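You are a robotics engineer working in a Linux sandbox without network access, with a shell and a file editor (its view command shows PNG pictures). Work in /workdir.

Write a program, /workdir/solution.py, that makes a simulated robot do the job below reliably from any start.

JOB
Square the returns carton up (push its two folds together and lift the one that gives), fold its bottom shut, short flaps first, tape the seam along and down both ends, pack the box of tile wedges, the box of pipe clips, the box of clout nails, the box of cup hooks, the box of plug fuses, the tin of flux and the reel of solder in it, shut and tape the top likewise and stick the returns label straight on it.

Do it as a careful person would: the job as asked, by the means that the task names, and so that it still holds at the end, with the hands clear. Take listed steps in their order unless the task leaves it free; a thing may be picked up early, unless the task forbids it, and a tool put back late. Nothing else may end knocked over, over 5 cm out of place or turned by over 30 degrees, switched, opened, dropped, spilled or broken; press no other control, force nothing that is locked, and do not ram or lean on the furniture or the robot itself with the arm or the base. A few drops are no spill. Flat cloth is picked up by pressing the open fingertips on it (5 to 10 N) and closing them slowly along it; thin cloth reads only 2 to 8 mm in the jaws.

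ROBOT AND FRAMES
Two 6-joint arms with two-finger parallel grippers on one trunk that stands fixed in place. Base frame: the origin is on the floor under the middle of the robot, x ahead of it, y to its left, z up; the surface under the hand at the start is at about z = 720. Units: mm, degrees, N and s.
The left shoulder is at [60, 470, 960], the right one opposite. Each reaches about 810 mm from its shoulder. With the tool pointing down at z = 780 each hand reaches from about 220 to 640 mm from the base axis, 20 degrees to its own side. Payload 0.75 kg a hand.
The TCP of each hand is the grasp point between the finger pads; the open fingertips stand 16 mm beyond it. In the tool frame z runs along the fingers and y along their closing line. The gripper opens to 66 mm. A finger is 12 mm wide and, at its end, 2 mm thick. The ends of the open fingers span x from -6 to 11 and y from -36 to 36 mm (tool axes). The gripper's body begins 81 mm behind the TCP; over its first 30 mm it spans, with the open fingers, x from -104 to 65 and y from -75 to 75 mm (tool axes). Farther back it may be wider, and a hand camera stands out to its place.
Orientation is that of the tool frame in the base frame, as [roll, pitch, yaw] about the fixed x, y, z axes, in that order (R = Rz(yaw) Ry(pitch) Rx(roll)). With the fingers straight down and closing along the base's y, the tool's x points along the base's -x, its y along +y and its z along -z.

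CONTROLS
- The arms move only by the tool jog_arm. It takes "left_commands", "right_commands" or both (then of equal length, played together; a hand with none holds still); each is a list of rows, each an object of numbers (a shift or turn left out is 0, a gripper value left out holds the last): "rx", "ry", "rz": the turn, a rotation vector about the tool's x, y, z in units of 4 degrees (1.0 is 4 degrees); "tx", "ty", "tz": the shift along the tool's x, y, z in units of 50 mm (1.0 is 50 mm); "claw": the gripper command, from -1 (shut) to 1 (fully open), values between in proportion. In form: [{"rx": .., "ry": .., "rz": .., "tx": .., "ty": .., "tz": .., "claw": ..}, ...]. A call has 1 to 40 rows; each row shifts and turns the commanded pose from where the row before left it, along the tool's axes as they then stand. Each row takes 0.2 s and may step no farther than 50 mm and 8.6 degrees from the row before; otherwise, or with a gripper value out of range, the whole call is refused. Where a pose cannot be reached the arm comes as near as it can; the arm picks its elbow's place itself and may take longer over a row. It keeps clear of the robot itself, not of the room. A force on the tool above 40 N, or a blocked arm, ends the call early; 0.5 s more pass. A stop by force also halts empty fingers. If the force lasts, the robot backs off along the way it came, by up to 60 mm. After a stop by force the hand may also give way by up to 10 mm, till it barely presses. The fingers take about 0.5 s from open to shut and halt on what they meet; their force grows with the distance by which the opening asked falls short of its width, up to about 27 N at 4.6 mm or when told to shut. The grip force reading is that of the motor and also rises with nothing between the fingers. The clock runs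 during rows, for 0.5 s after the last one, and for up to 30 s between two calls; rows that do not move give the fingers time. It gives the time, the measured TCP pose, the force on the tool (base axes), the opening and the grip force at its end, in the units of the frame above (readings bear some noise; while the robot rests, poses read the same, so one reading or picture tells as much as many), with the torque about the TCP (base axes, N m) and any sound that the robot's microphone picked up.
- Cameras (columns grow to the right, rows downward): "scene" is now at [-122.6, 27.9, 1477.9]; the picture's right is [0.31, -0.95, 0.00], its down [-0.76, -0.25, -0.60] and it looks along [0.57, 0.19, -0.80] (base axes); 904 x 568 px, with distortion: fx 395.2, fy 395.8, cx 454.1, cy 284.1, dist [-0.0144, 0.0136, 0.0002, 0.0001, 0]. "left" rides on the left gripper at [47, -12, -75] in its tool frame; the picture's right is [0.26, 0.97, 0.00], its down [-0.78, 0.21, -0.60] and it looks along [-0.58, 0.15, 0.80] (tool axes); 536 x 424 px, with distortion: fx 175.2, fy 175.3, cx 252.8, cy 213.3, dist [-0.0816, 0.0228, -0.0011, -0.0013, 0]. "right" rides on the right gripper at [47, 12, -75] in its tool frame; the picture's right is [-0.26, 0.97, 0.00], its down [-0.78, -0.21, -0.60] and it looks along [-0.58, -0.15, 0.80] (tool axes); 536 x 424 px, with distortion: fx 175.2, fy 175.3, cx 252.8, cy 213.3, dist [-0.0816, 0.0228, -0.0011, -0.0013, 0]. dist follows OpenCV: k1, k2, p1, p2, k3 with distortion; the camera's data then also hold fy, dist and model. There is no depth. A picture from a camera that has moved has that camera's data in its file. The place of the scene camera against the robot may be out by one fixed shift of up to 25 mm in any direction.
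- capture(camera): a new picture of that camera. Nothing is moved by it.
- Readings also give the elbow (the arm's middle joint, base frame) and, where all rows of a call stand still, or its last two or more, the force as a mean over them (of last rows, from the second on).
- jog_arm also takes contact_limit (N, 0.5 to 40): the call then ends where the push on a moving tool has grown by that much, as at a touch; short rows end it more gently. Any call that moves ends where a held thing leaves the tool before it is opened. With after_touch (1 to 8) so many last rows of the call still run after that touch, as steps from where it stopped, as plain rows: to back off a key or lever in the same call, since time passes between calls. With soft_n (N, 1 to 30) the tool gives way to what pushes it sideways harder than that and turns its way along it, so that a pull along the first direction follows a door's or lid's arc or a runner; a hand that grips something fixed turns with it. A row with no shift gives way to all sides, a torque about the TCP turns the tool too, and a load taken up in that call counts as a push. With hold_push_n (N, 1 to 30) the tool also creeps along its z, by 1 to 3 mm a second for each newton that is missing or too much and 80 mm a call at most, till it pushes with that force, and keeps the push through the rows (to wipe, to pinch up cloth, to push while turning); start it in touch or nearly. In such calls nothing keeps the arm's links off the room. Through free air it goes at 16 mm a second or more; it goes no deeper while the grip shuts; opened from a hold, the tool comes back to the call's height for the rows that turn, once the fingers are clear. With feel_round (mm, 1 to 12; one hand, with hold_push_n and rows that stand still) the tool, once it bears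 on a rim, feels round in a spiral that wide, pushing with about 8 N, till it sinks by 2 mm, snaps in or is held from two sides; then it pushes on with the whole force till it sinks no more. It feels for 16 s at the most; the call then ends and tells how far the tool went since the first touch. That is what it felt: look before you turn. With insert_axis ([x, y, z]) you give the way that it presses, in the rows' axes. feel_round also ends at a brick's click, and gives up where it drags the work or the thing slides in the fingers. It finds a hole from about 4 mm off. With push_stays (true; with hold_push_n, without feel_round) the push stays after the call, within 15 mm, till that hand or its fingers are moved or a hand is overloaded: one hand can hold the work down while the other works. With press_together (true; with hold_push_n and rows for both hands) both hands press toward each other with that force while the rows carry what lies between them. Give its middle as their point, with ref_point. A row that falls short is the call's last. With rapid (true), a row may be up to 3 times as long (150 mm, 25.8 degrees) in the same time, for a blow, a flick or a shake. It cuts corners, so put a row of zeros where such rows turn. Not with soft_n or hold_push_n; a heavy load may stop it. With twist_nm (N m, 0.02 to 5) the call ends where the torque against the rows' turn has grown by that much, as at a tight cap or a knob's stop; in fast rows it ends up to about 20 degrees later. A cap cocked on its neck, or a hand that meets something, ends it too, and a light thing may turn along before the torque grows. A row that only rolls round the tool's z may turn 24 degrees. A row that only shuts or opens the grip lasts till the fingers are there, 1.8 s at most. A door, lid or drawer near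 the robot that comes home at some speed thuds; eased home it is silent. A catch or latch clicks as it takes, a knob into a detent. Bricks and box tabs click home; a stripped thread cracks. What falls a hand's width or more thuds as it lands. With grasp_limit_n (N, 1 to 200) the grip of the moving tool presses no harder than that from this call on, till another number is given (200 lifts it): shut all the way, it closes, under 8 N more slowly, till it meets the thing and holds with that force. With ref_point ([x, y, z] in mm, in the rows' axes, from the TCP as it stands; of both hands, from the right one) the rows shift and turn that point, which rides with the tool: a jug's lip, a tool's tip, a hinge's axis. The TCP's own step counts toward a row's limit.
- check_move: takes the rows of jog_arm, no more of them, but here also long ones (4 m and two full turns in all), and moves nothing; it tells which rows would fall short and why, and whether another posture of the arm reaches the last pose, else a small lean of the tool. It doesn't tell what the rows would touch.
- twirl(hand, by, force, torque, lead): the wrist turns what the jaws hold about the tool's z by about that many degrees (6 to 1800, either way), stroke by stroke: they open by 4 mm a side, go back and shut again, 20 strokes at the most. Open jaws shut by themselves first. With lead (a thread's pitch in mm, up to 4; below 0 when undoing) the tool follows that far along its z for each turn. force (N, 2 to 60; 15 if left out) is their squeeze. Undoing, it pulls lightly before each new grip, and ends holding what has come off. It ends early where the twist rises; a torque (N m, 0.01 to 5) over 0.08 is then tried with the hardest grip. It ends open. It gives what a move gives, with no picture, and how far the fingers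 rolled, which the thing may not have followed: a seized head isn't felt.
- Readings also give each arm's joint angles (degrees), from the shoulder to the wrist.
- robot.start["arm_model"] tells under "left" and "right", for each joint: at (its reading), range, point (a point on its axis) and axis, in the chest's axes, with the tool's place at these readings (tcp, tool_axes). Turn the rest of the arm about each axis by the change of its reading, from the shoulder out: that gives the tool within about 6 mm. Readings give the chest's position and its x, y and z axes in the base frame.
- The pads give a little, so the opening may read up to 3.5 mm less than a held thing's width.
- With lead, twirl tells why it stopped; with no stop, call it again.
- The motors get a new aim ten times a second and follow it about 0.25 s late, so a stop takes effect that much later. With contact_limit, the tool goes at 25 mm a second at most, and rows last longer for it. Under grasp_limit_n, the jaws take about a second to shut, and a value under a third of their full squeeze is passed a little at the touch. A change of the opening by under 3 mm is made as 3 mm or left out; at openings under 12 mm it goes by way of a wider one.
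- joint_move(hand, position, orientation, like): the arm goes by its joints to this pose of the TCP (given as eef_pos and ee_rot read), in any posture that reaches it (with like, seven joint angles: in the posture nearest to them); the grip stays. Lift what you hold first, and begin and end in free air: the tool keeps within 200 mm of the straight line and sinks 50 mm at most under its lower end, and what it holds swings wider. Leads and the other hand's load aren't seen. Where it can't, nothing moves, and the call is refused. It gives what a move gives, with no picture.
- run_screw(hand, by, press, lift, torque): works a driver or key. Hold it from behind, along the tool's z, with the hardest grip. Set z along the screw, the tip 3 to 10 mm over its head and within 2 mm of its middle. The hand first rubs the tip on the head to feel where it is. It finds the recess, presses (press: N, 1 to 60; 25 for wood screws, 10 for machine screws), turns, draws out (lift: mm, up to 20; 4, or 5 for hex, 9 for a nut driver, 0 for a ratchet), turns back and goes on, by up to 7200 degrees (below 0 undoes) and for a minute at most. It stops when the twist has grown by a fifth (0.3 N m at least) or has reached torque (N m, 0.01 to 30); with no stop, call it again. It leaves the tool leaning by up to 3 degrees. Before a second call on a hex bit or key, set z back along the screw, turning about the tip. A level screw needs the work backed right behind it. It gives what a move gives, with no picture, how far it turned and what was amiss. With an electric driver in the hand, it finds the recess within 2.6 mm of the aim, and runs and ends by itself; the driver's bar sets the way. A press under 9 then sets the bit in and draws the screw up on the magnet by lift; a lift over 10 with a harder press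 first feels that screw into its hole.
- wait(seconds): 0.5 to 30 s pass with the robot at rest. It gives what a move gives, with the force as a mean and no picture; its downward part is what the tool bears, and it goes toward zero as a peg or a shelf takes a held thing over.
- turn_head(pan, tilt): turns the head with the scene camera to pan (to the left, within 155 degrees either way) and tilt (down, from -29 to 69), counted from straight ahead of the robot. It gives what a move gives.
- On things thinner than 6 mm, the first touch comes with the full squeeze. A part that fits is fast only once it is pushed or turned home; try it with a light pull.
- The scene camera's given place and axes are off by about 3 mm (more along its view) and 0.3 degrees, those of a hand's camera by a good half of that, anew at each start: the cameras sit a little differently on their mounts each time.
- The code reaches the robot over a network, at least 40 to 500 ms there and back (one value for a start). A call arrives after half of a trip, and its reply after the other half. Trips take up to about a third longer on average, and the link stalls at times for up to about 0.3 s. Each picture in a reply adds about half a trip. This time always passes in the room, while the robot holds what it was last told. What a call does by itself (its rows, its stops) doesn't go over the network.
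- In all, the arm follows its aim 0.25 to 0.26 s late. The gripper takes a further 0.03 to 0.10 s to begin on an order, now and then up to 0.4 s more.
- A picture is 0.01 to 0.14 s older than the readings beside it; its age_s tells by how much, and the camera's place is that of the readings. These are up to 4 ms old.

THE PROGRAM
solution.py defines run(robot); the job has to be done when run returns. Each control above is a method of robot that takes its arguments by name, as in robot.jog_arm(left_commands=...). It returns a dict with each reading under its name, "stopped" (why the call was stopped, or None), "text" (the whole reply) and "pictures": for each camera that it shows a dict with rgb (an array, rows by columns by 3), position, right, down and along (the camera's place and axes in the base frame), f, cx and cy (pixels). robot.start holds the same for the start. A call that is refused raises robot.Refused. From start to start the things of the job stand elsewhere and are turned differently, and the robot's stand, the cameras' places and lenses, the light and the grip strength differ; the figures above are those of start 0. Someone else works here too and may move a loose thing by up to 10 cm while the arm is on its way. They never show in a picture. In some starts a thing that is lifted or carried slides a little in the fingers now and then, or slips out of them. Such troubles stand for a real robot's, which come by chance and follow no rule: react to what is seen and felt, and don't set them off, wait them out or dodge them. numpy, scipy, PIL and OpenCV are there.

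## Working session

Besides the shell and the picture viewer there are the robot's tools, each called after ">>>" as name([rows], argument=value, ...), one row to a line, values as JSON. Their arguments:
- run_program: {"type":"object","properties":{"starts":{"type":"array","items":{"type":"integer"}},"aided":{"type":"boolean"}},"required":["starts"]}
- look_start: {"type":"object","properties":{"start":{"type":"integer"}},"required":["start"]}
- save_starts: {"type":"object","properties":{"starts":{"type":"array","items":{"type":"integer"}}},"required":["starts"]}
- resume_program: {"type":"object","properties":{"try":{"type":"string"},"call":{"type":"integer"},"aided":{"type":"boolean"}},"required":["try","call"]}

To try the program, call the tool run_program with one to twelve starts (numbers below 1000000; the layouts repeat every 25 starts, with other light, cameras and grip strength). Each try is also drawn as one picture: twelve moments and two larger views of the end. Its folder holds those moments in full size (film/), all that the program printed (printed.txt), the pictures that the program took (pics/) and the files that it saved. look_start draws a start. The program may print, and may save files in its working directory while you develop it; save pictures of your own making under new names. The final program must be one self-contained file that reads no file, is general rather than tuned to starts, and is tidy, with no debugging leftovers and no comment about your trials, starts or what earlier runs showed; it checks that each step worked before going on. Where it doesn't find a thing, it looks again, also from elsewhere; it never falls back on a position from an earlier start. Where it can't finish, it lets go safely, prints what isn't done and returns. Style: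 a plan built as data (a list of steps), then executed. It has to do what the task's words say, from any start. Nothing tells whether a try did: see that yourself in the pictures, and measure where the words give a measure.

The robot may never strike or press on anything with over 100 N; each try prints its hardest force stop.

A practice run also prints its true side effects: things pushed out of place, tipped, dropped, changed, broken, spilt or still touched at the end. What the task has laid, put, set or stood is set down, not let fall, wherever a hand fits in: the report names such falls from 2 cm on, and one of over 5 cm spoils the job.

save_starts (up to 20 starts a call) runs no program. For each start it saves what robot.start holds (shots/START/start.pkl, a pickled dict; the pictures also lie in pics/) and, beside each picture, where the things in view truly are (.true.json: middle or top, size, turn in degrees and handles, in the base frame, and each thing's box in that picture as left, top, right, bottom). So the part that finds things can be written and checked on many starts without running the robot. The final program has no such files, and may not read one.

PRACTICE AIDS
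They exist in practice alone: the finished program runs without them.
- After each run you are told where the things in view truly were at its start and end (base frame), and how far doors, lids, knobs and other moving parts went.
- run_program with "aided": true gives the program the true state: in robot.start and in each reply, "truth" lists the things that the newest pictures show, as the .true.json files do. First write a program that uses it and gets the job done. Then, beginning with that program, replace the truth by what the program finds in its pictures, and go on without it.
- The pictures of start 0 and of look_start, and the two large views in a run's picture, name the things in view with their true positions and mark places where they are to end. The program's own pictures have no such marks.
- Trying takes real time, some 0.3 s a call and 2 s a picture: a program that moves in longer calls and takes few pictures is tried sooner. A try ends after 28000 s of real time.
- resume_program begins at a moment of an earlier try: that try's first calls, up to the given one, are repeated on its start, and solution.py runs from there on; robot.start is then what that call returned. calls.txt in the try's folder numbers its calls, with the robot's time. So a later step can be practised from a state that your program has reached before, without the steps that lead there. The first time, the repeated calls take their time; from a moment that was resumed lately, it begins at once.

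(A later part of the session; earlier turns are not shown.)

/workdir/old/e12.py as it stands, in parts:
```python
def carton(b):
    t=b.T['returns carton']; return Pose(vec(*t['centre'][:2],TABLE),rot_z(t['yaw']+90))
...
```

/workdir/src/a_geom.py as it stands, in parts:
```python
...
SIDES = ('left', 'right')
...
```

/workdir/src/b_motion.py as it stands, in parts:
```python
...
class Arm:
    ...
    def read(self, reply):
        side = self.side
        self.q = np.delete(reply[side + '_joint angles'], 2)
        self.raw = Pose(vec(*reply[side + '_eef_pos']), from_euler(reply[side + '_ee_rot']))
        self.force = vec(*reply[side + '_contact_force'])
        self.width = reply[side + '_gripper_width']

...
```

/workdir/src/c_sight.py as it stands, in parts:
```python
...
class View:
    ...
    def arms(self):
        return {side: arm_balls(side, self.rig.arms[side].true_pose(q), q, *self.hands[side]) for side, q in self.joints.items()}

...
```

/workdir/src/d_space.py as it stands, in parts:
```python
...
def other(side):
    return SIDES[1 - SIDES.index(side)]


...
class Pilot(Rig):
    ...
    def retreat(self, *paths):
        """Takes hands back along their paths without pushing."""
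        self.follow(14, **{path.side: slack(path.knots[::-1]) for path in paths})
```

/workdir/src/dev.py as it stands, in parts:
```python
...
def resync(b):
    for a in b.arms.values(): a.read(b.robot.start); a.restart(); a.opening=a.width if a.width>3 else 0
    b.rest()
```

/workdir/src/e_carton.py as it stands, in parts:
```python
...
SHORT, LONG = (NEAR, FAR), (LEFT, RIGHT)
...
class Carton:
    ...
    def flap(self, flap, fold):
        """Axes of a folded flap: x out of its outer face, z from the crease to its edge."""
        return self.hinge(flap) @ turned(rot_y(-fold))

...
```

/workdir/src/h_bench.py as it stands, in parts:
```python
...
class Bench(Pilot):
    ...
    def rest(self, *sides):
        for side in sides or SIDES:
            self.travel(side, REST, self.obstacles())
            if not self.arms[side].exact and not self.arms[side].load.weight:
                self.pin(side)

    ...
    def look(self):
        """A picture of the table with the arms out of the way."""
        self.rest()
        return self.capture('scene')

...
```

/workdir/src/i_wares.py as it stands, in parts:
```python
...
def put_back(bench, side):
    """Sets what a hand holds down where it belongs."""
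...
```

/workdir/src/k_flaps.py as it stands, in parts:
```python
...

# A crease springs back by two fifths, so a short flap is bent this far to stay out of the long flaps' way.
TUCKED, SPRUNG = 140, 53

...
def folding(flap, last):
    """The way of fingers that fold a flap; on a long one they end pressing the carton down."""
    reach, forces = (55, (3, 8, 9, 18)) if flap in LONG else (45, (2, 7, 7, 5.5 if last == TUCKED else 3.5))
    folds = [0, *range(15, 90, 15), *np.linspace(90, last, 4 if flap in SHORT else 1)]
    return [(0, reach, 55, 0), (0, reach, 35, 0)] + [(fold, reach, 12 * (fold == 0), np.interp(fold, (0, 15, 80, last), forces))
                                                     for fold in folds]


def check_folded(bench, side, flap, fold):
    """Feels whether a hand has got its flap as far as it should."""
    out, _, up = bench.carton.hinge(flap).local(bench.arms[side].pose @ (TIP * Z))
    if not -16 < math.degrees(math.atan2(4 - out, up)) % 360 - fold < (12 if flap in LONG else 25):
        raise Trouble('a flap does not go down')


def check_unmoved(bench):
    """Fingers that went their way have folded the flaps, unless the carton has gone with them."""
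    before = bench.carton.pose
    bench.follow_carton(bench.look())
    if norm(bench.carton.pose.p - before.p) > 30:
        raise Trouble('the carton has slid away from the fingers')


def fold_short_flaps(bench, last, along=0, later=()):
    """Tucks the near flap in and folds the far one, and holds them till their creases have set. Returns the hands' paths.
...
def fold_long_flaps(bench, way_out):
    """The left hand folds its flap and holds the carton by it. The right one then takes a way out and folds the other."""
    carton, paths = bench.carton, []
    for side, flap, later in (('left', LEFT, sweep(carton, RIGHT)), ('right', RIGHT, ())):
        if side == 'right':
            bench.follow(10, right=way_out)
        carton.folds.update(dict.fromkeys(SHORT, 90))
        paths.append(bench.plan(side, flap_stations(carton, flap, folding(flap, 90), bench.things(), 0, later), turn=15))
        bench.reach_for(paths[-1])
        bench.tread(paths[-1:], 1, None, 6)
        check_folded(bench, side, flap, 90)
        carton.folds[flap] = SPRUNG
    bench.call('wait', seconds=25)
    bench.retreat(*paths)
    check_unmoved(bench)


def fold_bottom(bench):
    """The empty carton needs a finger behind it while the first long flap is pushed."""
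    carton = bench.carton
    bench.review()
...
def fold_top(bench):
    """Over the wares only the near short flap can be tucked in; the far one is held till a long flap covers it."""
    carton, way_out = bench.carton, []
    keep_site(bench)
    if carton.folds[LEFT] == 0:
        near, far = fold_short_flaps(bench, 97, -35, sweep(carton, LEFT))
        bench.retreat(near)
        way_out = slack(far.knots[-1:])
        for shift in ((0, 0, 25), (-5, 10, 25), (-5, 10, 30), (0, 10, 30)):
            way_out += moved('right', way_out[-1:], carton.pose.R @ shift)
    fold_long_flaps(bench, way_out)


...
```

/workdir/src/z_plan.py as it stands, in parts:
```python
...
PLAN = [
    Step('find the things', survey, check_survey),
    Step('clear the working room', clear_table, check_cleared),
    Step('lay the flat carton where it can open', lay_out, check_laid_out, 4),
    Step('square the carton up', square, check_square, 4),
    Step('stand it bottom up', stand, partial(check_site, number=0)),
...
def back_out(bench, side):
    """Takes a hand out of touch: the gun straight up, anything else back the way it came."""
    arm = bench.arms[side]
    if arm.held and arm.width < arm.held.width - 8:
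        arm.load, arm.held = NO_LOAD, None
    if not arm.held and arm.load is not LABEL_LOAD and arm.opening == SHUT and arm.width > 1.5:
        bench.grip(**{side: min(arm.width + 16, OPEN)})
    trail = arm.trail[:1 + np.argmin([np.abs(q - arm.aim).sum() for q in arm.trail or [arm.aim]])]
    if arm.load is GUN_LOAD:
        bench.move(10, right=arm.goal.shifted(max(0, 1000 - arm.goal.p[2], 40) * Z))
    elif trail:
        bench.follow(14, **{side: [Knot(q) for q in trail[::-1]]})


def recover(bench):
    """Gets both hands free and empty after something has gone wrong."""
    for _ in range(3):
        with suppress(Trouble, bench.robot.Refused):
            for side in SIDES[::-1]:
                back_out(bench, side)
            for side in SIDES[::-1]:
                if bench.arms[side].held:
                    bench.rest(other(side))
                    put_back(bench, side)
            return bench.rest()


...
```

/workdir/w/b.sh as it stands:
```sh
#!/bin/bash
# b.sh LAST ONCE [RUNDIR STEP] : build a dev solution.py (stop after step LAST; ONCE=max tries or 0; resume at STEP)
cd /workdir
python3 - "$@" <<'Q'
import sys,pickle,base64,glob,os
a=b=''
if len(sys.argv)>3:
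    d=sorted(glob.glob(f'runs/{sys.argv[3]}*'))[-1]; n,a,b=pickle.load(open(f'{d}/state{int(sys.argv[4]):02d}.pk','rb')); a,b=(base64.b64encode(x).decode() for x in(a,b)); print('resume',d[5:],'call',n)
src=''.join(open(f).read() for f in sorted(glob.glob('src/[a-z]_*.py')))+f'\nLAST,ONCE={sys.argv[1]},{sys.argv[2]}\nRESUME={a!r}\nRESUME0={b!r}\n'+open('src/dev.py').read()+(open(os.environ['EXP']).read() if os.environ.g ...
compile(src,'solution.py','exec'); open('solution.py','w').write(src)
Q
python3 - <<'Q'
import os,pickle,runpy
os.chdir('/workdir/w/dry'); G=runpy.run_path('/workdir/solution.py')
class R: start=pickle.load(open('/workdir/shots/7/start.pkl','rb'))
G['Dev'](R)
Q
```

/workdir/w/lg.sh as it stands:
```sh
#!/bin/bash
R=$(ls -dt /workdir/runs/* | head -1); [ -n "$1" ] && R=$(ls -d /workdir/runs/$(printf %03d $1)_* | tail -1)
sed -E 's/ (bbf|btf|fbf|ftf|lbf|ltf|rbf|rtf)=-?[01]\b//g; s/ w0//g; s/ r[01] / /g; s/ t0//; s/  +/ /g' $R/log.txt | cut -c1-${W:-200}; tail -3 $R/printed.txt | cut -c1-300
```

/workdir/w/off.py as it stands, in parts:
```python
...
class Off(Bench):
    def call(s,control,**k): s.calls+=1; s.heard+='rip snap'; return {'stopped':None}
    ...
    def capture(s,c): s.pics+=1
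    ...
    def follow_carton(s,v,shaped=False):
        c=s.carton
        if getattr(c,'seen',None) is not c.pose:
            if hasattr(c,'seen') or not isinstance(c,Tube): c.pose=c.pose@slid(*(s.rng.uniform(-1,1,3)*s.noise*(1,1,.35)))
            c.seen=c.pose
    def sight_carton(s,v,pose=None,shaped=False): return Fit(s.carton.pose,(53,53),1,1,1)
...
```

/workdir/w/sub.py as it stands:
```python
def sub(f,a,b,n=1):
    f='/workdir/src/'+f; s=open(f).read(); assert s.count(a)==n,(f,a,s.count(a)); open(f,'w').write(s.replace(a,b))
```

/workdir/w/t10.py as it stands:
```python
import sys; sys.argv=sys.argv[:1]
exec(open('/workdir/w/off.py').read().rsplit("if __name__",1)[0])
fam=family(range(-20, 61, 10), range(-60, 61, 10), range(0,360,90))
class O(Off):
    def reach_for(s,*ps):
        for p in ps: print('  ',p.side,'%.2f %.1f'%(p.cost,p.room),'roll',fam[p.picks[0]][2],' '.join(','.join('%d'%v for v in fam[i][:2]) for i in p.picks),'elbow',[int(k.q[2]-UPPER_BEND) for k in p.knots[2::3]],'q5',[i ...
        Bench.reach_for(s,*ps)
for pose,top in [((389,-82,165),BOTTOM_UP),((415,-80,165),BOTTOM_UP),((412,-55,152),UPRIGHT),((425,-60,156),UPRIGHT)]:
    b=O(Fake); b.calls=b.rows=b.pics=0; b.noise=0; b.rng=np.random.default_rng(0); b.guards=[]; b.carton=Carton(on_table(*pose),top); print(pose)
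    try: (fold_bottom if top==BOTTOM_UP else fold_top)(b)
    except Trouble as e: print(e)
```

```bash
cd /workdir; cat src/i_wares.py
```

```text
# ---------------------------------------------------------------- handling the wares

LEANS = range(-10, 46, 5)
PLUMB = frame(-Z, x=X)
FLOOR = 2 * BOARD
Grasp = namedtuple('Grasp', 'cost side take give')
Slot = namedtuple('Slot', 'enter x y z')
Held = namedtuple('Held', 'thing tool home width')


def ground(box, margin):
    """Balls that cover the table under a block and a margin round it."""
    ticks = [np.linspace(-half, half, 2 + int(half / 12)) for half in box.half]
    points = np.unique(np.round((box.pose @ family(*ticks))[:, :2] / 12), axis=0) * 12
    return Balls(np.column_stack([points, np.full(len(points), TABLE + 18)]), np.full(len(points), margin + 6.0))


def room_of(bench, *paths):
    """The room near the table that the arms take on some paths."""
    centres, radii = joined(*(bench.swept(path.side, path.knots) for path in paths))
    low = centres[:, 2] - radii < TABLE + 50
    return Balls(centres[low], radii[low] + 8)


def lies_in(room, ware, pose=None):
    return len(room.radii) > 0 and gap_to_blocks(room, ware.blocks(pose)) < 0


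def table_stations(ware, pose, blocks):
    """The way down to a ware on the table, for each lean of the hand and each way of turning it."""
    leans, yaws = family(LEANS, range(0, 360, 15 if ware.round else 180)).T
    R = np.array([pose.R @ rot_z(yaw) @ rot_y(lean) @ PLUMB for lean, yaw in zip(leans, yaws)])
    return [Station(tips_at(pose @ (0, 0, ware.grip + up), R), ware.opening, NO_PUSH, blocks, (), np.abs(leans) / 100)
            for up in (90, 45, 20, 0)]


def slot_stations(ware, carton, slot):
    """The way down into a slot of the carton, along it and a little up again."""
    leans, tilts, yaws = family(LEANS, range(-24, 25, 4), range(-20, 21, 10) if ware.round else (-4, 0, 4)).T
    R = np.array([carton.pose.R @ rot_z(yaw) @ rot_x(tilt) @ rot_y(lean) @ PLUMB for lean, tilt, yaw in zip(leans, tilts, yaws)])
    tilts = np.radians(np.abs(tilts))
    grip = (ware.grip * np.cos(tilts) + ware.size[1] / 2 * np.sin(tilts))[:, None] * Z
    way = [(slot.enter, z) for z in (205, 150, 100, slot.z + 30, slot.z + 5)] + [(slot.x, slot.z + up) for up in (4, 0, 28)]
    return [Station(tips_at(carton.pose @ (x, slot.y, z) + grip, R), ware.size[1] + 6, NO_PUSH, carton.blocks(), (),
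                    tilts + np.abs(yaws) / 100) for x, z in way]


def free_slots(bench, ware):
    """Where a ware may go: two rows of two boxes, pushed to the far end, and on them the small box and the round things.

    That leaves the near end free for bending its flap in."""
    number, before = bench.wares.index(ware), [w for w in bench.wares if w.slot]
    rows = [row for row in (1, -1) if number not in (1, 3, 6) or not bench.wares[number - 1].slot
            or bench.wares[number - 1].slot.y * row < 0]
    if number < 4:
        return [Slot(*((-45, -55), (32, 9))[number // 2], 38 * row, FLOOR) for row in rows]
    below = {row: [w.size[2] for w in before[:4] if w.slot.y * row > 0] or [34, 32] for row in rows}
    if number == 4:
        return [Slot(-40, -55, 32 * row, FLOOR + below[row][0]) for row in rows]
    return [Slot(0, 0, 32 * row, FLOOR + below[row][-1] + 2) for row in rows]


class Choices:
    """Stations with their cost for one hand, by the hand's lean."""

    def __init__(self, bench, side, stations):
        self.side, self.stations = side, stations
        self.rates = bench.rate(side, stations).reshape(len(LEANS), -1)
        self.best = self.rates.min(1)

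    def at(self, lean):
        return picked(self.stations, [lean * self.rates.shape[1] + self.rates[lean].argmin()])

    def to(self, give):
        """The best grasp that serves both these stations and others."""
        lean = (self.best + give.best).argmin()
        return Grasp(self.best[lean] + give.best[lean], self.side, self.at(lean), give.at(lean))


class Packing:
    """The ways of putting a ware into the carton from places on the table."""

    def __init__(self, bench, ware, carton):
        self.bench, self.ware, self.blocks = bench, ware, bench.things(ware) + [carton.body(FLAP)]
        self.gives = [(slot, Choices(bench, side, slot_stations(ware, carton, slot)))
                      for side in SIDES for slot in free_slots(bench, ware)]

    def takes(self, pose):
        return {side: Choices(self.bench, side, table_stations(self.ware, pose, self.blocks)) for side in SIDES}

    def best(self, pose):
        """The best grasp from a pose, and its slot."""
        takes = self.takes(pose)
        return min(((takes[give.side].to(give), slot) for slot, give in self.gives), key=lambda pair: pair[0].cost)


def parking_places(bench, ware, side, room):
    """Poses on the known table that are clear of some room and of other things, the handiest first."""
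    spots = family(*(np.arange(a + 28, b - 27, 18) for a, b in zip(bench.low, bench.high)), (TABLE + 18,))
    out = np.linalg.norm(spots[:, :2] - SHOULDER[side][:2], axis=1)
    spots, out = spots[out < 700], out[out < 700]
    poses, outline = [], family((-1, 0, 1), (-1, 1), (0,)) * (ware.size / 2 - 10)
    for turn in (0,) if ware.round else (0, 30, -30, 60, -60, 90):
        R = np.array([rot_z(heading(spot - SHOULDER[side]) + turn) for spot in spots])
        balls = Balls(spots[:, None] + outline @ R.swapaxes(1, 2), np.full(len(outline), 10.0))
        gap = gap_to_blocks(balls, [*bench.obstacles(ware), block(WORLD, (0, -900, 0), (200, 900, 900))])
        inside = (distance.cdist(balls.centres.reshape(-1, 3), room.centres) < room.radii + 12).any(1)
        free = (gap > 24) & ~inside.reshape(len(spots), -1).any(1)
        worth = np.abs(out - 420) / 3 - np.minimum(gap, 40) + abs(turn) / 3 - spots[:, 1] * SIGN[side] / 8
        poses += [(w, Pose(spot - 18 * Z, axes)) for w, spot, axes in zip(worth[free], spots[free], R[free])]
    return [pose for _, pose in sorted(poses, key=lambda pair: pair[0])]


def park(bench, ware, packing, room):
    """Moves a ware out of some room, to a place from which it can be packed. Tells whether there was a way."""
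    blocks, found = bench.obstacles(ware), []
    for side in SIDES:
        take = Choices(bench, side, table_stations(ware, ware.pose, blocks))
        if take.best.min() == math.inf:
            continue
        places = parking_places(bench, ware, side, room)
        for pose in places[:20] + places[20::max(1, len(places) // 40)]:
            grasp = take.to(Choices(bench, side, table_stations(ware, pose, blocks)))
            cost = grasp.cost < math.inf and grasp.cost + packing.best(pose)[0].cost
            if cost and cost < math.inf:
                found.append((cost + 0.05 * len(found), grasp, pose))
            if len(found) >= 6:
                break
        if found:
            _, grasp, pose = min(found, key=lambda row: row[0])
            convey(bench, ware, grasp, pose)
            bench.review()
            return True
    return False


def drag(bench, ware, room):
    """Draws a ware that is too far off to be gripped nearer, with the fingertips pressed on it. Tells whether it could."""
    plans, radius = [], norm(ware.size[:2]) / 2 - 5
    for side in SIDES:
        out = norm((ware.pose.p - SHOULDER[side])[:2])
        for bearing, length in family(range(0, 360, 15), range(30, 151, 20)):
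            shift = length * rot_z(bearing)[:, 0]
            left_over = norm((ware.pose.p + shift - SHOULDER[side])[:2])
            lane = ware.pose @ (0, 0, 18) + np.linspace(0.2, 1, 9)[:, None] * shift
            lane = Balls(lane, np.full(len(lane), radius))
            if 560 < out < 760 and left_over < out - 25 and gap_to_blocks(lane, bench.fixtures() + [bench.carton.hull()]) > 0:
                blockers = [w for w in bench.loose(ware) if lies_in(lane, w)]
                cost = max(left_over, 580) + length / 5 + 150 * len(blockers) + 40 * lies_in(room, ware, ware.pose.shifted(shift))
                plans.append((cost, side, shift, lane, blockers))
    for _, side, shift, lane, blockers in sorted(plans, key=lambda row: row[0])[:12]:
        R = np.array([rot_z(heading(SHOULDER[side] - ware.pose.p) + yaw) @ rot_y(lean) @ PLUMB @ rot_z(roll)
                      for yaw, lean, roll in family(range(-30, 31, 15), range(10, 61, 10), (0, 90, 270))])
        spot, press = ware.pose @ (0, 0, ware.size[2]) - 8 * unit(shift), 2 * unit(shift) - 5 * Z
        way = [(50 * Z, NO_PUSH), (15 * Z, NO_PUSH), (3 * Z, -5 * Z), (3 * Z + shift / 2, press), (3 * Z + shift, press),
               (15 * Z + shift, NO_PUSH), (50 * Z + shift, NO_PUSH)]
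        blocks = bench.obstacles(ware)
        try:
            path = bench.plan(side, [Station(tips_at(spot + d, R), SHUT, push, blocks) for d, push in way])
        except OutOfReach:
            continue
        if blockers:
            return clear(bench, joined(room, lane), blockers)
        bench.rest(other(side))
        bench.reach_for(path)
        bench.follow(7, **{side: path.knots[1:]})
        ware.pose = ware.pose.shifted(shift)
        bench.review()
        return True
    return False


def clear(bench, room, wares):
    """Moves some wares to places outside some room. Tells whether it moved any."""
    upright = isinstance(bench.carton, Carton) and bench.carton.top == UPRIGHT
    site = bench.carton if upright else Carton(work_sites(bench)[1], UPRIGHT)
    room = joined(room, bench.reserved)
    for means in (lambda w: park(bench, w, Packing(bench, w, site), room), lambda w: drag(bench, w, room)):
        if any(means(ware) for ware in wares):
            return True
    return False


def make_room(bench, room, also=lambda ware: False):
    """Clears some room of wares, and moves those that a further test names."""
    for _ in range(16):
        wares = [ware for ware in bench.loose() if lies_in(room, ware) or also(ware)]
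        if not wares:
            return
        if not clear(bench, room, wares):
            break
    if any(lies_in(room, ware) for ware in wares):
        raise Trouble('a ware cannot be moved out of the way')


def with_room(bench, planner):
    """The paths that a planner finds among given blocks. Wares that leave it none are moved first."""
    try:
        return planner(bench.things())
    except OutOfReach:
        make_room(bench, room_of(bench, *planner(bench.fixtures())))
        return planner(bench.things())


def convey(bench, ware, grasp, place):
    """Picks a ware up and sets it down in a Slot or at a pose on the table."""
    side, arm, before = grasp.side, bench.arms[grasp.side], ware.pose
    release = len(grasp.give) - isinstance(place, Slot)
    bench.rest(other(side))
    bench.reach_for(bench.plan(side, grasp.take))
    bench.check_from_hand(ware, side)
    if ware.round:
        ware.pose = Pose(ware.pose.p, before.R)
    change = ware.pose @ before.inverse()
    down = bench.plan(side, [s._replace(poses=change @ s.poses, avoid=()) for s in grasp.take], stay=True).knots
    bench.follow(12, **{side: down})
    bench.grip(**{side: SHUT})
    if not -9 < arm.width - ware.size[1] < 4:
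        raise Trouble(f'the grip has missed the {ware.name}')
    outline = ware.pose @ (family((-1, 0, 1), (-1, 1), (0, 2)) * (ware.size / 2 - 10) + 10 * Z)
    arm.load = Load(np.column_stack([arm.goal.local(outline), np.full(len(outline), 12)]), 1.5, TIP * Z, TIP * Z, None)
    arm.held, ware.pose = Held(ware, arm.goal, ware.pose, arm.width), None
    bench.follow(12, **{side: slack(down[-2::-1])})
    knots = slack(bench.plan(side, grasp.give, load=NO_LOAD).knots)
    bench.travel(side, knots[0].q, bench.obstacles())
    bench.follow(10, **{side: knots[1:release]})
    miss = arm.pose.p - arm.goal.p
    if arm.width < ware.size[1] - 9 or norm(miss) > 16:
        raise Trouble(f'the {ware.name} has not got to its place')
    ware.slot, ware.pose = (place, arm.held.home) if isinstance(place, Slot) else (None, place)
    arm.load, arm.held = NO_LOAD, None
    bench.grip(**{side: ware.size[1] + 8})
    bench.follow(14, **{side: knots[release:] + knots[2::-1]})


def pack(bench, number):
    ware = bench.wares[number]
    if ware.slot:
        return
    bench.review(*(w for w in bench.wares if w.slot is None))
    for _ in range(5):
        packing = Packing(bench, ware, bench.carton)
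        grasp, slot = packing.best(ware.pose)
        if grasp.cost < 6:
            break
        if park(bench, ware, packing, bench.reserved) or grasp.cost == math.inf and free_up(bench, ware):
            continue
        break
    if grasp.cost == math.inf:
        raise Trouble(f'no hand can bring the {ware.name} into the carton')
    convey(bench, ware, grasp, slot)


def free_up(bench, ware):
    """Makes a ware easier to take, by moving its neighbours away or else drawing it nearer. Tells whether it could."""
    for side in SIDES:
        try:
            path = bench.plan(side, table_stations(ware, ware.pose, bench.fixtures() + [bench.carton.hull()]), beside=[None])
        except OutOfReach:
            continue
        room = room_of(bench, path)
        if clear(bench, room, [w for w in bench.loose(ware) if lies_in(room, w)]):
            return True
    return drag(bench, ware, bench.reserved)


def check_packed(bench, number):
    """The ware was felt in the jaws down to its slot. It must also have left its place on the table."""
    ware = bench.wares[number]
    view = bench.review()
    seen = bench.sight(ware, [view])
    if seen.seen > 0.6 and seen.quality > 3 * POOR and not bench.behind_carton(view, ware):
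        ware.slot = None
        raise Trouble(f'the {ware.name} still lies on the table')


def put_back(bench, side):
    """Sets what a hand holds down where it belongs."""
    arm = bench.arms[side]
    thing, tool, home, width = arm.held
    opening = min(width + 28, OPEN)
    way = [Station(stack([tool.shifted(up * Z)]), None) for up in (80, 30, 10, 0)]
    path = bench.plan(side, [station._replace(opening=SHUT) for station in way])
    bench.reach_for(path)
    bench.tread([path], 1, None, 6)
    arm.load, arm.held, thing.pose = NO_LOAD, None, home
    bench.move(**{side: tool})
    bench.grip(**{side: opening})
    bench.move(10, **{side: tool.ahead(-15).shifted(65 * Z)})
```

```bash
cd /workdir; cat > /tmp/e.py <<'E'
exec(open('/workdir/w/sub.py').read())
sub('k_flaps.py',"""# A crease springs back by two fifths, so a short flap is bent this far to stay out of the long flaps' way.
TUCKED, SPRUNG = 140, 53""","""# A crease springs back by two fifths, so a short flap is tucked far in to stay out of the long flaps' way.
TUCKED, ON_WARES, SPRUNG = 140, 110, 53""")
sub('k_flaps.py','''    """The way of fingers that fold a flap; on a long one they end pressing the carton down."""
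    reach, forces = (55, (3, 8, 9, 18)) if flap in LONG else (45, (2, 7, 7, 5.5 if last == TUCKED else 3.5))''',
'''    """The way of fingers that fold a flap. Where the flap comes to lie on something, they end pressing the carton down."""
    reach, forces = (55, (3, 8, 9, 18)) if flap in LONG else (45, (2, 7, 7, 5.5 if last == TUCKED else 15))''')
sub('k_flaps.py','''def check_unmoved(bench):
    """Fingers that went their way have folded the flaps, unless the carton has gone with them."""
    before = bench.carton.pose
    bench.follow_carton(bench.look())
''','''def check_unmoved(bench, view):
    """Fingers that went their way have folded the flaps, unless the carton has gone with them."""
    before = bench.carton.pose
    bench.follow_carton(view)
''')
sub('k_flaps.py','''        check_folded(bench, side, flap, 90)
        carton.folds[flap] = SPRUNG
    bench.call('wait', seconds=25)
    bench.retreat(*paths)
    check_unmoved(bench)
''','''        check_folded(bench, side, flap, 90)
        carton.folds[flap] = 90
        bench.sight_carton(bench.capture('scene'))
        carton.folds[flap] = SPRUNG
    bench.call('wait', seconds=25)
    for path in paths[::-1]:
        bench.retreat(path)
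        bench.rest(path.side)
    check_unmoved(bench, bench.look())
''')
sub('k_flaps.py',"""        check_unmoved(bench)
    backing""","""        check_unmoved(bench, bench.look())
    backing""")
sub('k_flaps.py','''the far one is held till a long flap covers it."""''','''the far one is held down till a long flap covers it."""''')
sub('k_flaps.py',"fold_short_flaps(bench, 97, -35","fold_short_flaps(bench, ON_WARES, -35")
sub('k_flaps.py',"for shift in ((0, 0, 25), (-5, 10, 25), (-5, 10, 30), (0, 10, 30)):","for shift in ((0, 0, 35), (-5, 10, 25), (-5, 10, 30), (0, 10, 30)):")
sub('z_plan.py','''    for _ in range(3):
        with suppress(Trouble, bench.robot.Refused):
            for side in SIDES[::-1]:
                back_out(bench, side)
            for side in SIDES[::-1]:
                if bench.arms[side].held:
                    bench.rest(other(side))
                    put_back(bench, side)
            return bench.rest()
''','''    for side in sorted(SIDES[::-1], key=lambda side: bench.arms[side].held is not None) * 3:
        with suppress(Trouble, bench.robot.Refused):
            back_out(bench, side)
            if bench.arms[side].held:
                put_back(bench, side)
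            bench.rest(side)
''')
sub('z_plan.py',"    elif trail:\n","    elif len(trail) > 1:\n")
E
python3 /tmp/e.py; export OMP_NUM_THREADS=1 OPENBLAS_NUM_THREADS=1; cat w/off.py; python3 w/t10.py
```

```text
# offline run of the whole plan on a kinematic robot with perfect (noisy) sight: off.py STARTS [noise] [last step]
import sys,time,traceback,builtins
exec(open('/workdir/w/lay.py').read().split("if __name__")[0])
S7=pickle.load(open('/workdir/shots/7/start.pkl','rb'))
LAY=pickle.load(open('/workdir/w/layouts.pk','rb'))
class Fake:
    class Refused(Exception): pass
    start=S7
class Off(Bench):
    def call(s,control,**k): s.calls+=1; s.heard+='rip snap'; return {'stopped':None}
    def play(s,knots,tries=3):
        s.calls+=1; s.rows+=len(next(iter(knots.values()))); s.heard+='rip'
        for side,run in knots.items():
            a=s.arms[side]; a.trail+=[k.q for k in run]; a.q=a.aim=a.order=run[-1].q; a.push=run[-1].push
            for k in run:
                if k.opening is not None: a.opening=k.opening
    def pin(s,side): s.arms[side].exact=True
    def grip(s,**k):
        for side,o in k.items():
            a=s.arms[side]; a.opening=a.width=o; tip=a.goal@(TIP*Z)
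            if o==0:
                for w in s.loose():
                    if norm(w.pose.p-tip)<30: a.width=w.size[1]-2
                if s.gun.pose and norm(s.gun.pose@(60,0,7)-tip)<10: a.width=22
    def capture(s,c): s.pics+=1
    def review(s,*t): s.look(); s.follow_carton(None)
    def follow_carton(s,v,shaped=False):
        c=s.carton
        if getattr(c,'seen',None) is not c.pose:
            if hasattr(c,'seen') or not isinstance(c,Tube): c.pose=c.pose@slid(*(s.rng.uniform(-1,1,3)*s.noise*(1,1,.35)))
            c.seen=c.pose
    def sight_carton(s,v,pose=None,shaped=False): return Fit(s.carton.pose,(53,53),1,1,1)
    def check_from_hand(s,t,side): s.pics+=1
    def find(s,t,v): return False
    def sight(s,t,*a,**k): return Fit(t.pose,(),-1,1,1)
    def find_again(s,t,v): pass
    def plan(s,side,st,**k):
        p=Bench.plan(s,side,st,**k); s.last=p; return p
    def reach_for(s,*ps):
        s.worst=max(s.worst,*(p.cost for p in ps)); Bench.reach_for(s,*ps)
def survey_(b):
    L=LAY[b.start]; b.carton=Tube(on_table(*L['carton']),2); b.gun.pose=on_table(*L['gun']); b.label.pose=on_table(*L['label'])
    for w in b.wares: w.pose=on_table(*L[w.name])
    take_stock(b)
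def tape_cover(*a): return 1
def stuck_label(b): b.look(); return Fit(b.carton.pose@Pose(vec(0,40,105),np.eye(3)),(),1,1,1)
_convey,_drag=convey,drag
def convey(b,w,g,r):
    b.ev+=f"{'p' if isinstance(r,Slot) else 'T'}{b.wares.index(w)}{g.side[0]}{g.cost:.1f} "; _convey(b,w,g,r)
def drag(b,w,room):
    p=w.pose; r=_drag(b,w,room)
    if w.pose is not p: b.ev+=f'D{b.wares.index(w)} '
    return r
def one(start,noise=0,last=99,verbose=False):
    b=Off(Fake); b.start=start; b.calls=b.rows=b.pics=0; b.noise=noise; b.rng=np.random.default_rng(start+100*int(noise)); b.ev=''; t=time.process_time(); b.hist=[]
    for i,st in enumerate(PLAN[:last+1]):
        b.worst=0; p0=b.carton and b.carton.pose
        try:
            (survey_ if i==0 else st.act)(b)
            if st.act is square: b.look(); b.follow_carton(None)
            elif i: st.check(b)
        except Trouble as e:
            b.ev+=f'FAIL[{i} {st.words}: {e}]'
            if verbose: traceback.print_exc()
            break
        if st.act is lay_out and b.carton.pose is not p0: b.ev+='K(%d,%d,%d) '%(*(b.carton.pose.p-p0.p)[:2],yaw_of(b.carton.pose)-yaw_of(p0))
        if b.worst>2.5 and 'pack' not in st.words: b.ev+=f'!{i}:{b.worst:.1f} '
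        b.hist.append([w.pose for w in b.wares])
    print(start,b.ev,f'| {b.rows*.2+b.calls*.6:.0f}s {b.pics}pics cpu{time.process_time()-t:.0f}',flush=True); return b
if __name__=='__main__':
    starts=eval(sys.argv[1]); starts=[starts] if isinstance(starts,int) else list(starts); a=[float(sys.argv[2]) if len(sys.argv)>2 else 0,int(sys.argv[3]) if len(sys.argv)>3 else 99]
    if len(starts)==1: one(starts[0],*a,True)
    else:
        import multiprocessing as mp
        def job(s):
            try: one(s,*a)
            except Exception: print(s,traceback.format_exc()[-600:])
        with mp.Pool(2) as P: P.map(job,starts,1)
(389, -82, 165)
   left 1.13 10.0 roll 0.0 0,0 0,0 -10,10 -10,20 -10,20 0,10 10,0 10,0 10,0 10,0 10,0 0,0 elbow [28, 27, 27, 21] q5 [94, 87, 85, 91]
   right 0.80 7.4 roll 0.0 -10,20 0,20 -10,10 -10,0 -10,0 -10,0 -10,0 -10,0 -10,0 -10,0 -10,0 -10,0 elbow [38, 40, 49, 50] q5 [76, 83, 77, 72]
   right 1.21 22.3 roll 270.0 30,0 30,0 30,0 elbow [102] q5 [43]
   left 1.36 16.7 roll 90.0 0,-10 0,-10 -10,-20 -10,-30 -10,-30 0,-30 10,-20 20,-10 30,0 elbow [24, 36, 39] q5 [89, 69, 68]
   right 0.63 15.3 roll 270.0 20,0 10,0 0,0 0,0 10,0 20,0 30,0 30,0 30,0 elbow [77, 86, 94] q5 [78, 55, 39]
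(415, -80, 165)
   left 1.30 5.3 roll 0.0 0,10 0,10 -10,20 -10,20 -10,20 0,20 10,10 20,0 20,0 20,0 20,0 10,0 elbow [36, 35, 38, 33] q5 [83, 76, 73, 79]
   right 0.94 5.6 roll 0.0 -10,30 0,30 -10,20 -10,10 -20,0 -20,0 -20,0 -20,0 -20,0 -20,0 -20,0 -20,0 elbow [40, 41, 49, 50] q5 [67, 77, 71, 67]
   right 1.17 22.3 roll 270.0 30,0 30,0 30,0 elbow [97] q5 [45]
   left 1.78 2.7 roll 90.0 10,-10 0,-20 -10,-30 -10,-30 -10,-40 0,-30 10,-20 20,-10 30,0 elbow [32, 29, 28] q5 [77, 71, 73]
   right 0.63 15.3 roll 270.0 20,0 10,0 0,0 0,0 10,0 20,0 30,0 30,0 30,0 elbow [72, 80, 89] q5 [79, 57, 41]
(412, -55, 152)
   left 0.85 10.0 roll 0.0 0,0 0,0 -10,10 -10,10 -10,10 0,0 0,0 0,0 0,0 0,0 0,0 0,0 elbow [52, 43, 39, 46] q5 [79, 79, 78, 70]
   right 1.95 6.4 roll 90.0 -10,0 -10,0 -10,0 -10,0 -10,0 0,0 10,0 10,0 10,0 10,0 0,0 0,0 elbow [47, 49, 48, 55] q5 [74, 76, 77, 68]
   left 1.00 8.5 roll 270.0 -10,-20 -10,-20 -10,-20 -10,-20 -10,-20 0,-20 10,-20 20,-10 30,0 elbow [42, 40, 32] q5 [67, 62, 72]
   right 0.60 13.5 roll 0.0 -10,-10 0,-10 0,-10 0,-10 10,-10 20,-10 30,0 30,0 30,0 elbow [78, 85, 94] q5 [70, 46, 22]
(425, -60, 156)
   left 0.91 10.0 roll 0.0 0,0 0,0 -10,10 -10,10 -10,10 0,0 0,0 0,0 0,0 0,0 0,0 0,0 elbow [47, 35, 30, 39] q5 [80, 82, 82, 74]
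   right 2.02 6.4 roll 90.0 -10,10 -10,0 -10,0 -10,0 -10,0 -10,0 0,0 10,0 10,0 10,0 0,0 0,0 elbow [40, 51, 40, 49] q5 [76, 71, 82, 71]
   left 1.01 8.5 roll 270.0 -10,-20 -10,-20 -10,-20 -10,-20 -10,-20 0,-20 10,-20 20,-10 30,0 elbow [36, 34, 29] q5 [71, 66, 71]
   right 0.58 13.9 roll 0.0 -10,-10 0,0 0,0 0,0 10,0 20,0 30,0 30,0 30,0 elbow [77, 85, 91] q5 [67, 42, 25]
```

```bash
cd /workdir; cat src/l_tape.py src/m_label.py
```

```text
# ---------------------------------------------------------------- taping

def gun_grip(lean):
    """The tool in the gun's axes. Lifted, the gun sinks till its handle bears on the hand."""
    return tips_at((60, 0, 7), rot_y(-lean) @ DOWN)


ROLLER, GUN_HOLD = vec(235.3, -33.5, GUN_LIFT), gun_grip(36)
GUN_BALLS = np.array([[u, 0, 0, 17] for u in range(-50, 80, 20)]
                     + [[133 + 29 * c, 25 + 29 * s, 0, 25] for c, s in map(cos_sin, range(0, 360, 30))]
                     + [[u, v, w, 12] for u, v in ((190, -15), (205, -15), (235, -33)) for w in (-17, 0, 17)], float)
GUN_LOAD = Load(np.column_stack([GUN_HOLD.local(GUN_BALLS[:, :3] + GUN_LIFT * Z), GUN_BALLS[:, 3]]), 4.5,
                GUN_HOLD.local((130, 10, GUN_LIFT)), GUN_HOLD.local(ROLLER), GUN_HOLD.R.T @ Z)
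# The knots of the tape's way at which the roller has met the far wall, has left it, holds the flaps and meets the near wall.
ON_FAR_WALL, ON_TOP, HOLDING, ON_NEAR_WALL = 3, 10, 15, 35


def roller_station(carton, blocks, x, z, slopes, push=(0, 0), like=None, sway=(0,)):
    """The gun with its roller on the seam's line, z above the top, and its nose down by one of some slopes."""
    slopes, rolls, yaws = family(slopes, sway, sway).T
    R = np.array([rot_z(yaw) @ rot_x(roll) @ rot_y(-slope) @ frame(Y, x=-X) for slope, roll, yaw in zip(slopes, rolls, yaws)])
    cost = (np.abs(rolls) + np.abs(yaws)) / 6 + (np.abs(slopes - like) / 20 if like else 0)
    return Station(carton.pose @ Pose(vec(x, 0, carton.top + z) - R @ ROLLER, R) @ GUN_HOLD, SHUT,
                   carton.pose.R @ vec(push[0], 0, push[1]), blocks, [carton.body()], cost)


def tape_stations(carton, blocks, depth):
    """Up the far wall from a depth, along the top, down the near wall, and there the blade tipped into the tape."""
    at, steep, flat = partial(roller_station, carton, blocks), range(80, 96, 5), range(22, 39, 4)
    way = [at(-136 - gap, -depth, steep, (force, 0), 88) for gap, force in ((25, 0), (8, 0), (0, 6))]
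    way += [at(-136, -down, steep, (6, 0), 85) for down in (30, 15, 5)]
    way += [at(-124 - 12 * c, 12 * s, range(70, 91, 5), (3 * c, -3 * s), 80) for c, s in map(cos_sin, (0, 30, 60, 90))]
    way += [at(x, 12, range(22, 86, 4), (0, -7), sway=range(-8, 9, 4)) for x in range(-114, 115, 12)]
    way += [at(x, z, flat, push, 28) for x, z, push in (
        (130, 12, (2, -5)), (148, 10, (3, -1)), (150, -5, (2, -2)), (140, -15, (0, -2)), (137, -20, (-7, -2)),
        (137, -32, (-7, -2)), (137, -depth, (-7, -2)))]
    for slope in (42, 50, 56, 61):
        c, s = cos_sin(slope)
        way.append(at(125 + max(12, 24.5 * s - 11 * c), -depth, (slope,), (-5, 0)))
    return way + [at(x, z, (58,)) for x, z in ((145, -depth), (172, -depth), (175, 40))]


def straddle_stations(carton, blocks):
    """The open left jaws press both long flaps shut at the near end."""
    leans, yaws, rolls = family(range(30, 61, 10), range(-30, 1, 10), (0, 180)).T
    R = carton.pose.R @ np.array([rot_z(yaw) @ rot_y(lean) @ DOWN @ rot_z(roll) for lean, yaw, roll in zip(leans, yaws, rolls)])
    return [Station(tips_at(carton.pose @ (95, 0, carton.top + up), R), OPEN, -force * Z, blocks, carton.walls(), np.abs(yaws) / 60)
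            for up, force in ((80, 0), (44, 2), (20, 14), (3, 14))]


def steady_stations(carton, blocks):
    """The shut left fingertips hold the carton down beside the seam."""
    leans, yaws, rolls = family((30, 45, 60), range(-120, -29, 30), (0, 180)).T
    R = carton.pose.R @ np.array([rot_z(yaw) @ rot_y(lean) @ DOWN @ rot_z(roll) for lean, yaw, roll in zip(leans, yaws, rolls)])
    return [Station(tips_at(carton.pose @ (-20, -68, carton.top + up), R), SHUT, -force * Z, blocks, carton.walls(),
                    np.abs(leans - 50) / 40 + np.abs(yaws + 90) / 60) for up, force in ((40, 0), (8, 0), (3, 14))]


def take_gun(bench):
    gun, arm = bench.gun, bench.right

    def path(stay):
        return bench.plan('right', [Station(stack([(gun.pose @ gun_grip(34)).shifted(up * Z)]), 50, NO_PUSH, bench.things(gun))
                                    for up in (70, 30, 0)], stay=stay)

    bench.reach_for(path(False))
    bench.check_from_hand(gun, 'right')
    down = path(True)
    bench.tread([down], 0, None, 12)
    bench.grip(right=SHUT)
    if not 16 < arm.width < 27:
        raise Trouble('the grip has missed the tape gun')
    arm.load, arm.held = GUN_LOAD, Held(gun, bench.gun_home @ GUN_HOLD, bench.gun_home, arm.width)
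    gun.pose = None
    bench.follow(12, right=slack(down.knots[::-1]))


def felt(bench, knots, axis):
    """The right hand's further knots, shifted by how far along an axis the roller has met the carton from where it should."""
    arm = bench.right
    miss = (arm.pose @ GUN_LOAD.point - arm.goal @ GUN_LOAD.point) @ axis
    return moved('right', knots, 0.8 * np.clip(miss, -10, 10) * axis)


def tape(bench):
    carton = bench.carton
    bench.review(bench.gun)
    seam, blocks = carton.pose.R[:, 0], bench.things(bench.gun)
    stations = tape_stations(carton, blocks, 56 if carton.top == BOTTOM_UP else 43)
    run = bench.plan('right', stations, turn=11, beside=[None], load=GUN_LOAD)
    first, second = (bench.swept('right', knots, GUN_LOAD) for knots in (run.knots[:HOLDING], run.knots[HOLDING - 1:]))
    press = bench.plan('left', straddle_stations(carton, blocks), beside=[None, None, None, first])
    steady = bench.plan('left', steady_stations(carton, blocks), beside=[second])
    folds = dict(carton.folds)
    bench.reach_for(press)
    bench.tread([press], 1, None, 8)
    carton.folds.update(dict.fromkeys(LONG, 90))
    try:
        take_gun(bench)
        bench.reach_for(run)
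        bench.heard = ''
        bench.tread([run], 1, ON_FAR_WALL, 5, 3)
        bench.follow(5, 3, right=felt(bench, run.knots[ON_FAR_WALL:ON_TOP], seam) + run.knots[ON_TOP:HOLDING])
        if 'rip' not in bench.heard:
            raise Trouble('the tape has not caught on the carton')
    except Trouble:
        carton.folds = folds
        raise
    for way in (bench.left.goal, bench.left.goal.shifted(40 * Z),
                Way(bench.left.goal.shifted(carton.pose.R @ (30, -70, 50)), SHUT)):
        bench.move(left=way)
    bench.reach_for(steady)
    bench.tread([steady], 1, None, 8)
    bench.tread([run], HOLDING, ON_NEAR_WALL, 6, 3)
    bench.follow(5, 3, right=felt(bench, run.knots[ON_NEAR_WALL:], seam))
    bench.retreat(steady)
    bench.rest('left')
    put_back(bench, 'right')


def tape_cover(view, origin, along, across):
    """The share of a line on the carton along which the picture is more orange than to both sides of it."""
    def tint(offsets):
        samples = Samples(view, origin + along[:, None] + np.array(offsets)[:, None] * across)
        return np.median(samples.red - samples.blue, 1)

    return np.mean(tint(range(-12, 13, 4)) > np.maximum(tint(range(-66, -37, 4)), tint(range(38, 67, 4))) + 0.1)


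def check_tape(bench):
    carton, view = bench.carton, bench.look()
    bench.follow_carton(view, shaped=True)
    if min(carton.folds[flap] for flap in LONG) < 75:
        raise Trouble('the flaps are not held shut')
    carton.folds.update(dict.fromkeys(LONG, 90))
    seam, across = carton.pose.R[:, 0], carton.pose.R[:, 1]
    if tape_cover(view, carton.pose @ (0, 0, carton.top), np.arange(-108, 109, 6)[:, None] * seam, across) < 0.8:
        raise Trouble('the tape does not cover the seam')


def gun_misplaced(bench):
    gun = bench.gun
    return norm(gun.pose @ gun.middle - bench.gun_home @ gun.middle) > 28 or gun.pose.angle_to(bench.gun_home) > 16


def settle_gun(bench):
    """Sets the gun in its place once more if it has come to lie off it."""
    bench.find_again(bench.gun, bench.look())
    if gun_misplaced(bench):
        take_gun(bench)
        put_back(bench, 'right')


def check_gun(bench):
    bench.find_again(bench.gun, bench.look())
    if gun_misplaced(bench):
        raise Trouble('the tape gun is not back in its place')


# ---------------------------------------------------------------- the label

LABEL_ROW = 44.0
LABEL_LOAD = Load(np.column_stack([family((-28, 0, 28), (-15, 15), (40, 75, 105)), np.full(18, 12)]), 0.05, TIP * Z, TIP * Z, None)
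STUCK_LABEL = [Part('card', plate(134, 80, 0)), Part(None, plate(122, 82, 0)), Part('pale', plate(112, 74, 0)),
               Part(None, plate(96, 60, 0))]


def pinch_station(pose, point, tilt, opening, avoid=(), touch=()):
    """Jaws that close upward and point along a pose's x, down by a tilt; either finger may be on top."""
    R = np.array([frame(rot_y(tilt) @ X, x=s * Y) for s in (1, -1)])
    return Station(pose @ tips_at(point, R), opening, NO_PUSH, avoid, touch)


def peel_stations(bench):
    """In at the label's free end, and up and back with it."""
    pose, blocks = bench.label.pose.shifted((LABEL_LIFT + 4) * Z), bench.obstacles(bench.label)
    way = [(-100, 55, 24), (-97, 0, 24), (-67, 0, 24), (-43, 0, 24), (-43, 10, SHUT), (-43, 25, SHUT), (-53, 50, SHUT),
           (-63, 90, SHUT), (-93, 120, SHUT)]
    return [pinch_station(pose, (x, 0, z), 28, opening, blocks) for x, z, opening in way]


def laying_stations(carton):
    """The label's hanging end touches down first; the rest is swung down after it, and the jaws draw off."""
    pose = carton.pose @ Pose(vec(0, LABEL_ROW, carton.top), rot_z(180))
    way = [(-27, 90, 20, SHUT), (-27, 60, 20, SHUT)]
    way += [(57 - 98 * cos_sin(angle)[0], 3 + 98 * cos_sin(angle)[1], tilt, SHUT)
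            for angle, tilt in ((30, 20), (22, 20), (15, 22), (8, 25), (2, 28))]
    way += [(-41, 10, 28, 12), (-55, 10, 28, 12), (-75, 14, 28, 12), (-85, 40, 28, 12)]
    return [pinch_station(pose, (x, 0, z), tilt, opening, (), [carton.body()]) for x, z, tilt, opening in way]


def stick_label(bench):
    arm = bench.right
    bench.review(bench.label)
    lay = laying_stations(bench.carton)
    if arm.load is not LABEL_LOAD:
        pick = [(bench.rate('right', peel_stations(bench)) + bench.rate('right', lay)).argmin()]
        bench.reach_for(bench.plan('right', picked(peel_stations(bench), pick)))
        bench.check_from_hand(bench.label, 'right')
        peel = bench.plan('right', picked(peel_stations(bench), pick), stay=True)
        bench.tread([peel], 0, 2, 12)
        bench.tread([peel], 2, 4, 6)
        bench.grip(right=SHUT)
        bench.tread([peel], 4, None, 5)
        arm.load = LABEL_LOAD
        arm.label_side = pick
    path = bench.plan('right', picked(lay, arm.label_side), load=NO_LOAD)
    bench.reach_for(path)
    arm.load = NO_LOAD
    bench.tread([path], 1, 7, 5)
    bench.grip(right=12)
    bench.tread([path], 7, None, 5)


def stuck_label(bench):
    """How a label on the carton's top suits a picture."""
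    carton, view = bench.carton, bench.look()
    bench.follow_carton(view)
    spots = [carton.pose @ Pose(vec(x, LABEL_ROW - 4, carton.top), np.eye(3)) for x in (0, -30, 30)]
    return max((fit(lambda: STUCK_LABEL, [view], spot, slack=8) for spot in spots), key=lambda f: f.quality)


def check_label(bench):
    if stuck_label(bench).quality < 0:
        raise Trouble('no label shows on the carton')


def press_label(bench):
    """Dabs the label down; wiping would drag the carton."""
    label, carton = stuck_label(bench).pose, bench.carton
    R = np.array([carton.pose.R @ rot_z(yaw) @ rot_y(lean) @ DOWN for yaw, lean in family(range(0, 360, 30), (0, 10, 20))])
    spots = [(-44, 20), (-44, -20), (-8, -20), (-8, 20), (22, 20), (22, -20), (46, -20), (46, 20)]
    way = [(*spots[0], 45, 0)] + [(*spot, up, force) for spot in spots for up, force in ((14, 0), (2, 6), (14, 0))]
    path = bench.plan('right', [Station(tips_at(label @ (x, y, up), R), SHUT, -force * Z, (), [carton.body()])
                                for x, y, up, force in way + [(*spots[-1], 45, 0)]])
    bench.reach_for(path)
    bench.tread([path], 1, None, 6)


def check_label_straight(bench):
    seen = stuck_label(bench)
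    if seen.quality < 0 or abs(wrap(yaw_of(seen.pose) - yaw_of(bench.carton.pose), 180)) > 8:
        raise Trouble('the label does not lie straight on the carton')
```

```bash
cd /workdir; cat > x/a.py <<'E'

def pre(b):
    if not hasattr(b,'synced'): resync(b); b.synced=1
    fold_top(b)
PLAN[16]=PLAN[16]._replace(act=pre)
E
EXP=x/a.py w/b.sh 20 2 075 16
```

```text
resume 075_start7 call 301
```

>>> resume_program(try="075_start7", call=301, aided=true)

```text
start 7: the program ran to its end; ended at 993 s after 26 calls; force stops 0; side effects: none; picture: runs/078_start7/film.png
truly, at the start (base frame, mm): returns carton middle [390.0, -75.0, 722.0], turned -90.0 degrees; box of tile wedges middle [391.0, 173.0, 738.0], turned -16.0 degrees; returns carton inside top [345.0, -75.0, 808.0], turned -90.0 degrees; box of pipe clips middle [247.0, 144.0, 737.0], turned -10.0 degrees; box of clout nails middle [556.0, 247.0, 736.0], turned 45.0 degrees; box of cup hooks middle [244.0, 295.0, 734.0], turned -54.0 degrees; box of plug fuses middle [572.0, -89.0, 731.0], turned -177.0 degrees; tin of flux middle [621.0, 72.0, 737.0], turned -66.0 degrees; reel of solder middle [452.0, 312.0, 734.0], turned -78.0 degrees; returns label middle [615.0, -395.0, 795.0], turned -90.0 degrees; returns carton front bottom flap middle [296.0, -75.0, 722.0], turned to 0.0 degrees (shut 90.0, open 0.0); returns carton left bottom flap middle [300.0, -40.0, 729.0], turned to 0.0 degrees (shut 90.0, open 0.0); returns carton left wall middle [390.0, -40.0, 729.0], turned to 2.0 degrees (shut 90.0, open 0.0); returns carton back bottom flap middle [296.0, -245.0, 732.0], turned to 0.0 degrees (shut 90.0, open 0.0); returns carton back wall middle [390.0, -245.0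, 732.0], turned to 178.0 degrees (shut 90.0, open 0.0); returns carton left top flap middle [480.0, -40.0, 729.0], turned to 0.0 degrees (shut 90.0, open 0.0)
truly, at the end (base frame, mm): returns carton middle [438.0, 19.0, 772.0], turned -25.0 degrees; box of tile wedges middle [450.0, -131.0, 745.0], turned 159.0 degrees; box of pipe clips middle [472.0, -46.0, 744.0], turned -25.0 degrees; box of clout nails middle [381.0, -91.0, 741.0], turned -22.0 degrees; box of cup hooks middle [425.0, 173.0, 734.0], turned -21.0 degrees; box of plug fuses middle [447.0, -48.0, 772.0], turned 150.0 degrees; tin of flux middle [621.0, 72.0, 737.0], turned -66.0 degrees; reel of solder middle [452.0, 312.0, 734.0], turned -78.0 degrees; returns label middle [615.0, -395.0, 795.0], turned -90.0 degrees; red tape gun middle [425.0, -523.0, 749.0], turned 5.0 degrees; returns carton back top flap middle [369.0, -140.0, 866.0], turned to 0.0 degrees (shut 90.0, open 0.0); returns carton back wall middle [369.0, -140.0, 772.0], turned to 91.3 degrees (shut 90.0, open 0.0)
truly, parts that move: returns carton front bottom flap turns from 90 (shut) to 0 (open) degrees: 0 at the start, 0 to 90.1 on the way, 90 at the end; returns carton left bottom flap turns from 90 (shut) to 0 (open) degrees: 0 at the start, 0 to 89.9 on the way, 89.7 at the end; returns carton left wall turns from 90 (shut) to 0 (open) degrees: 2 at the start, 2 to 88.7 on the way, 88.7 at the end; returns carton back bottom flap turns from 90 (shut) to 0 (open) degrees: 0 at the start, 0 to 90 on the way, 90 at the end; returns carton back wall turns from 90 (shut) to 0 (open) degrees: 178 at the start, 91.3 to 178 on the way, 91.3 at the end; returns carton left top flap turns from 90 (shut) to 0 (open) degrees: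 0 at the start, 0 to 153.6 on the way, 83.9 at the end; returns carton back top flap turns from 90 (shut) to 0 (open) degrees: 0.8 at the start, -2.8 to 0.8 on the way, 0 at the end; returns carton front top flap turns from 90 (shut) to 0 (open) degrees: -4 at the start, -6.7 to -4 on the way, -6.7 at the end
fold the top shut: a flap does not go down
fold the top shut: the carton does not look as it should
FAILED at 16
```

```bash
cd /workdir; w/lg.sh 78 | grep -v 'travel\|feel_t\|back_out\|grip [LR]' | tail -70
```

```text
== 16 fold the top shut n=301 t=909 cpu=1
 [306s] C 381,66,772 y-19 t90
 carton 406,-52,154 -> 352,-15,161 q0.87
311 slide L 477,68,800 e 0,0,0 F -2,1,3 w66 R 346,-178,797 e -1,0,-1 F 0,1,0 w66
 [314s] C 452,21,772 y-28 t90 bw=91
 carton 412,-55,152 -> 411,-55,152 q0.88
319 fold_short_flaps L 339,-14,819 e -3,4,-7 F -1,0,6 R 463,-129,830 e -3,2,-2 r2 F -7,-1,12
320 fold_short_flaps L 339,-13,818 e -3,5,-8 r2 F -4,7,5
321 fold_short_flaps L 330,-9,799 e -1,3,-4 F 6,-8,0 R 478,-112,852 e 2,9,33 r8 Q1,-3,-1,0,1,11 F 0,5,38
!! fold the top shut: a flap does not go down
 [327s] C 438,19,772 y-25 t90 bw=91
 carton 411,-55,152 -> 403,-58,156 q0.37
 carton 411,-55,152 -> 437,-67,155 q0.32
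 carton 411,-55,152 -> 402,-58,156 q0.39
 carton 411,-55,152 -> 402,-58,156 q0.36
 carton 411,-55,152 -> 320,-36,167 q0.28
!! fold the top shut: the carton does not look as it should
!! FAILED at 16
fold the top shut: a flap does not go down
fold the top shut: the carton does not look as it should
FAILED at 16
```

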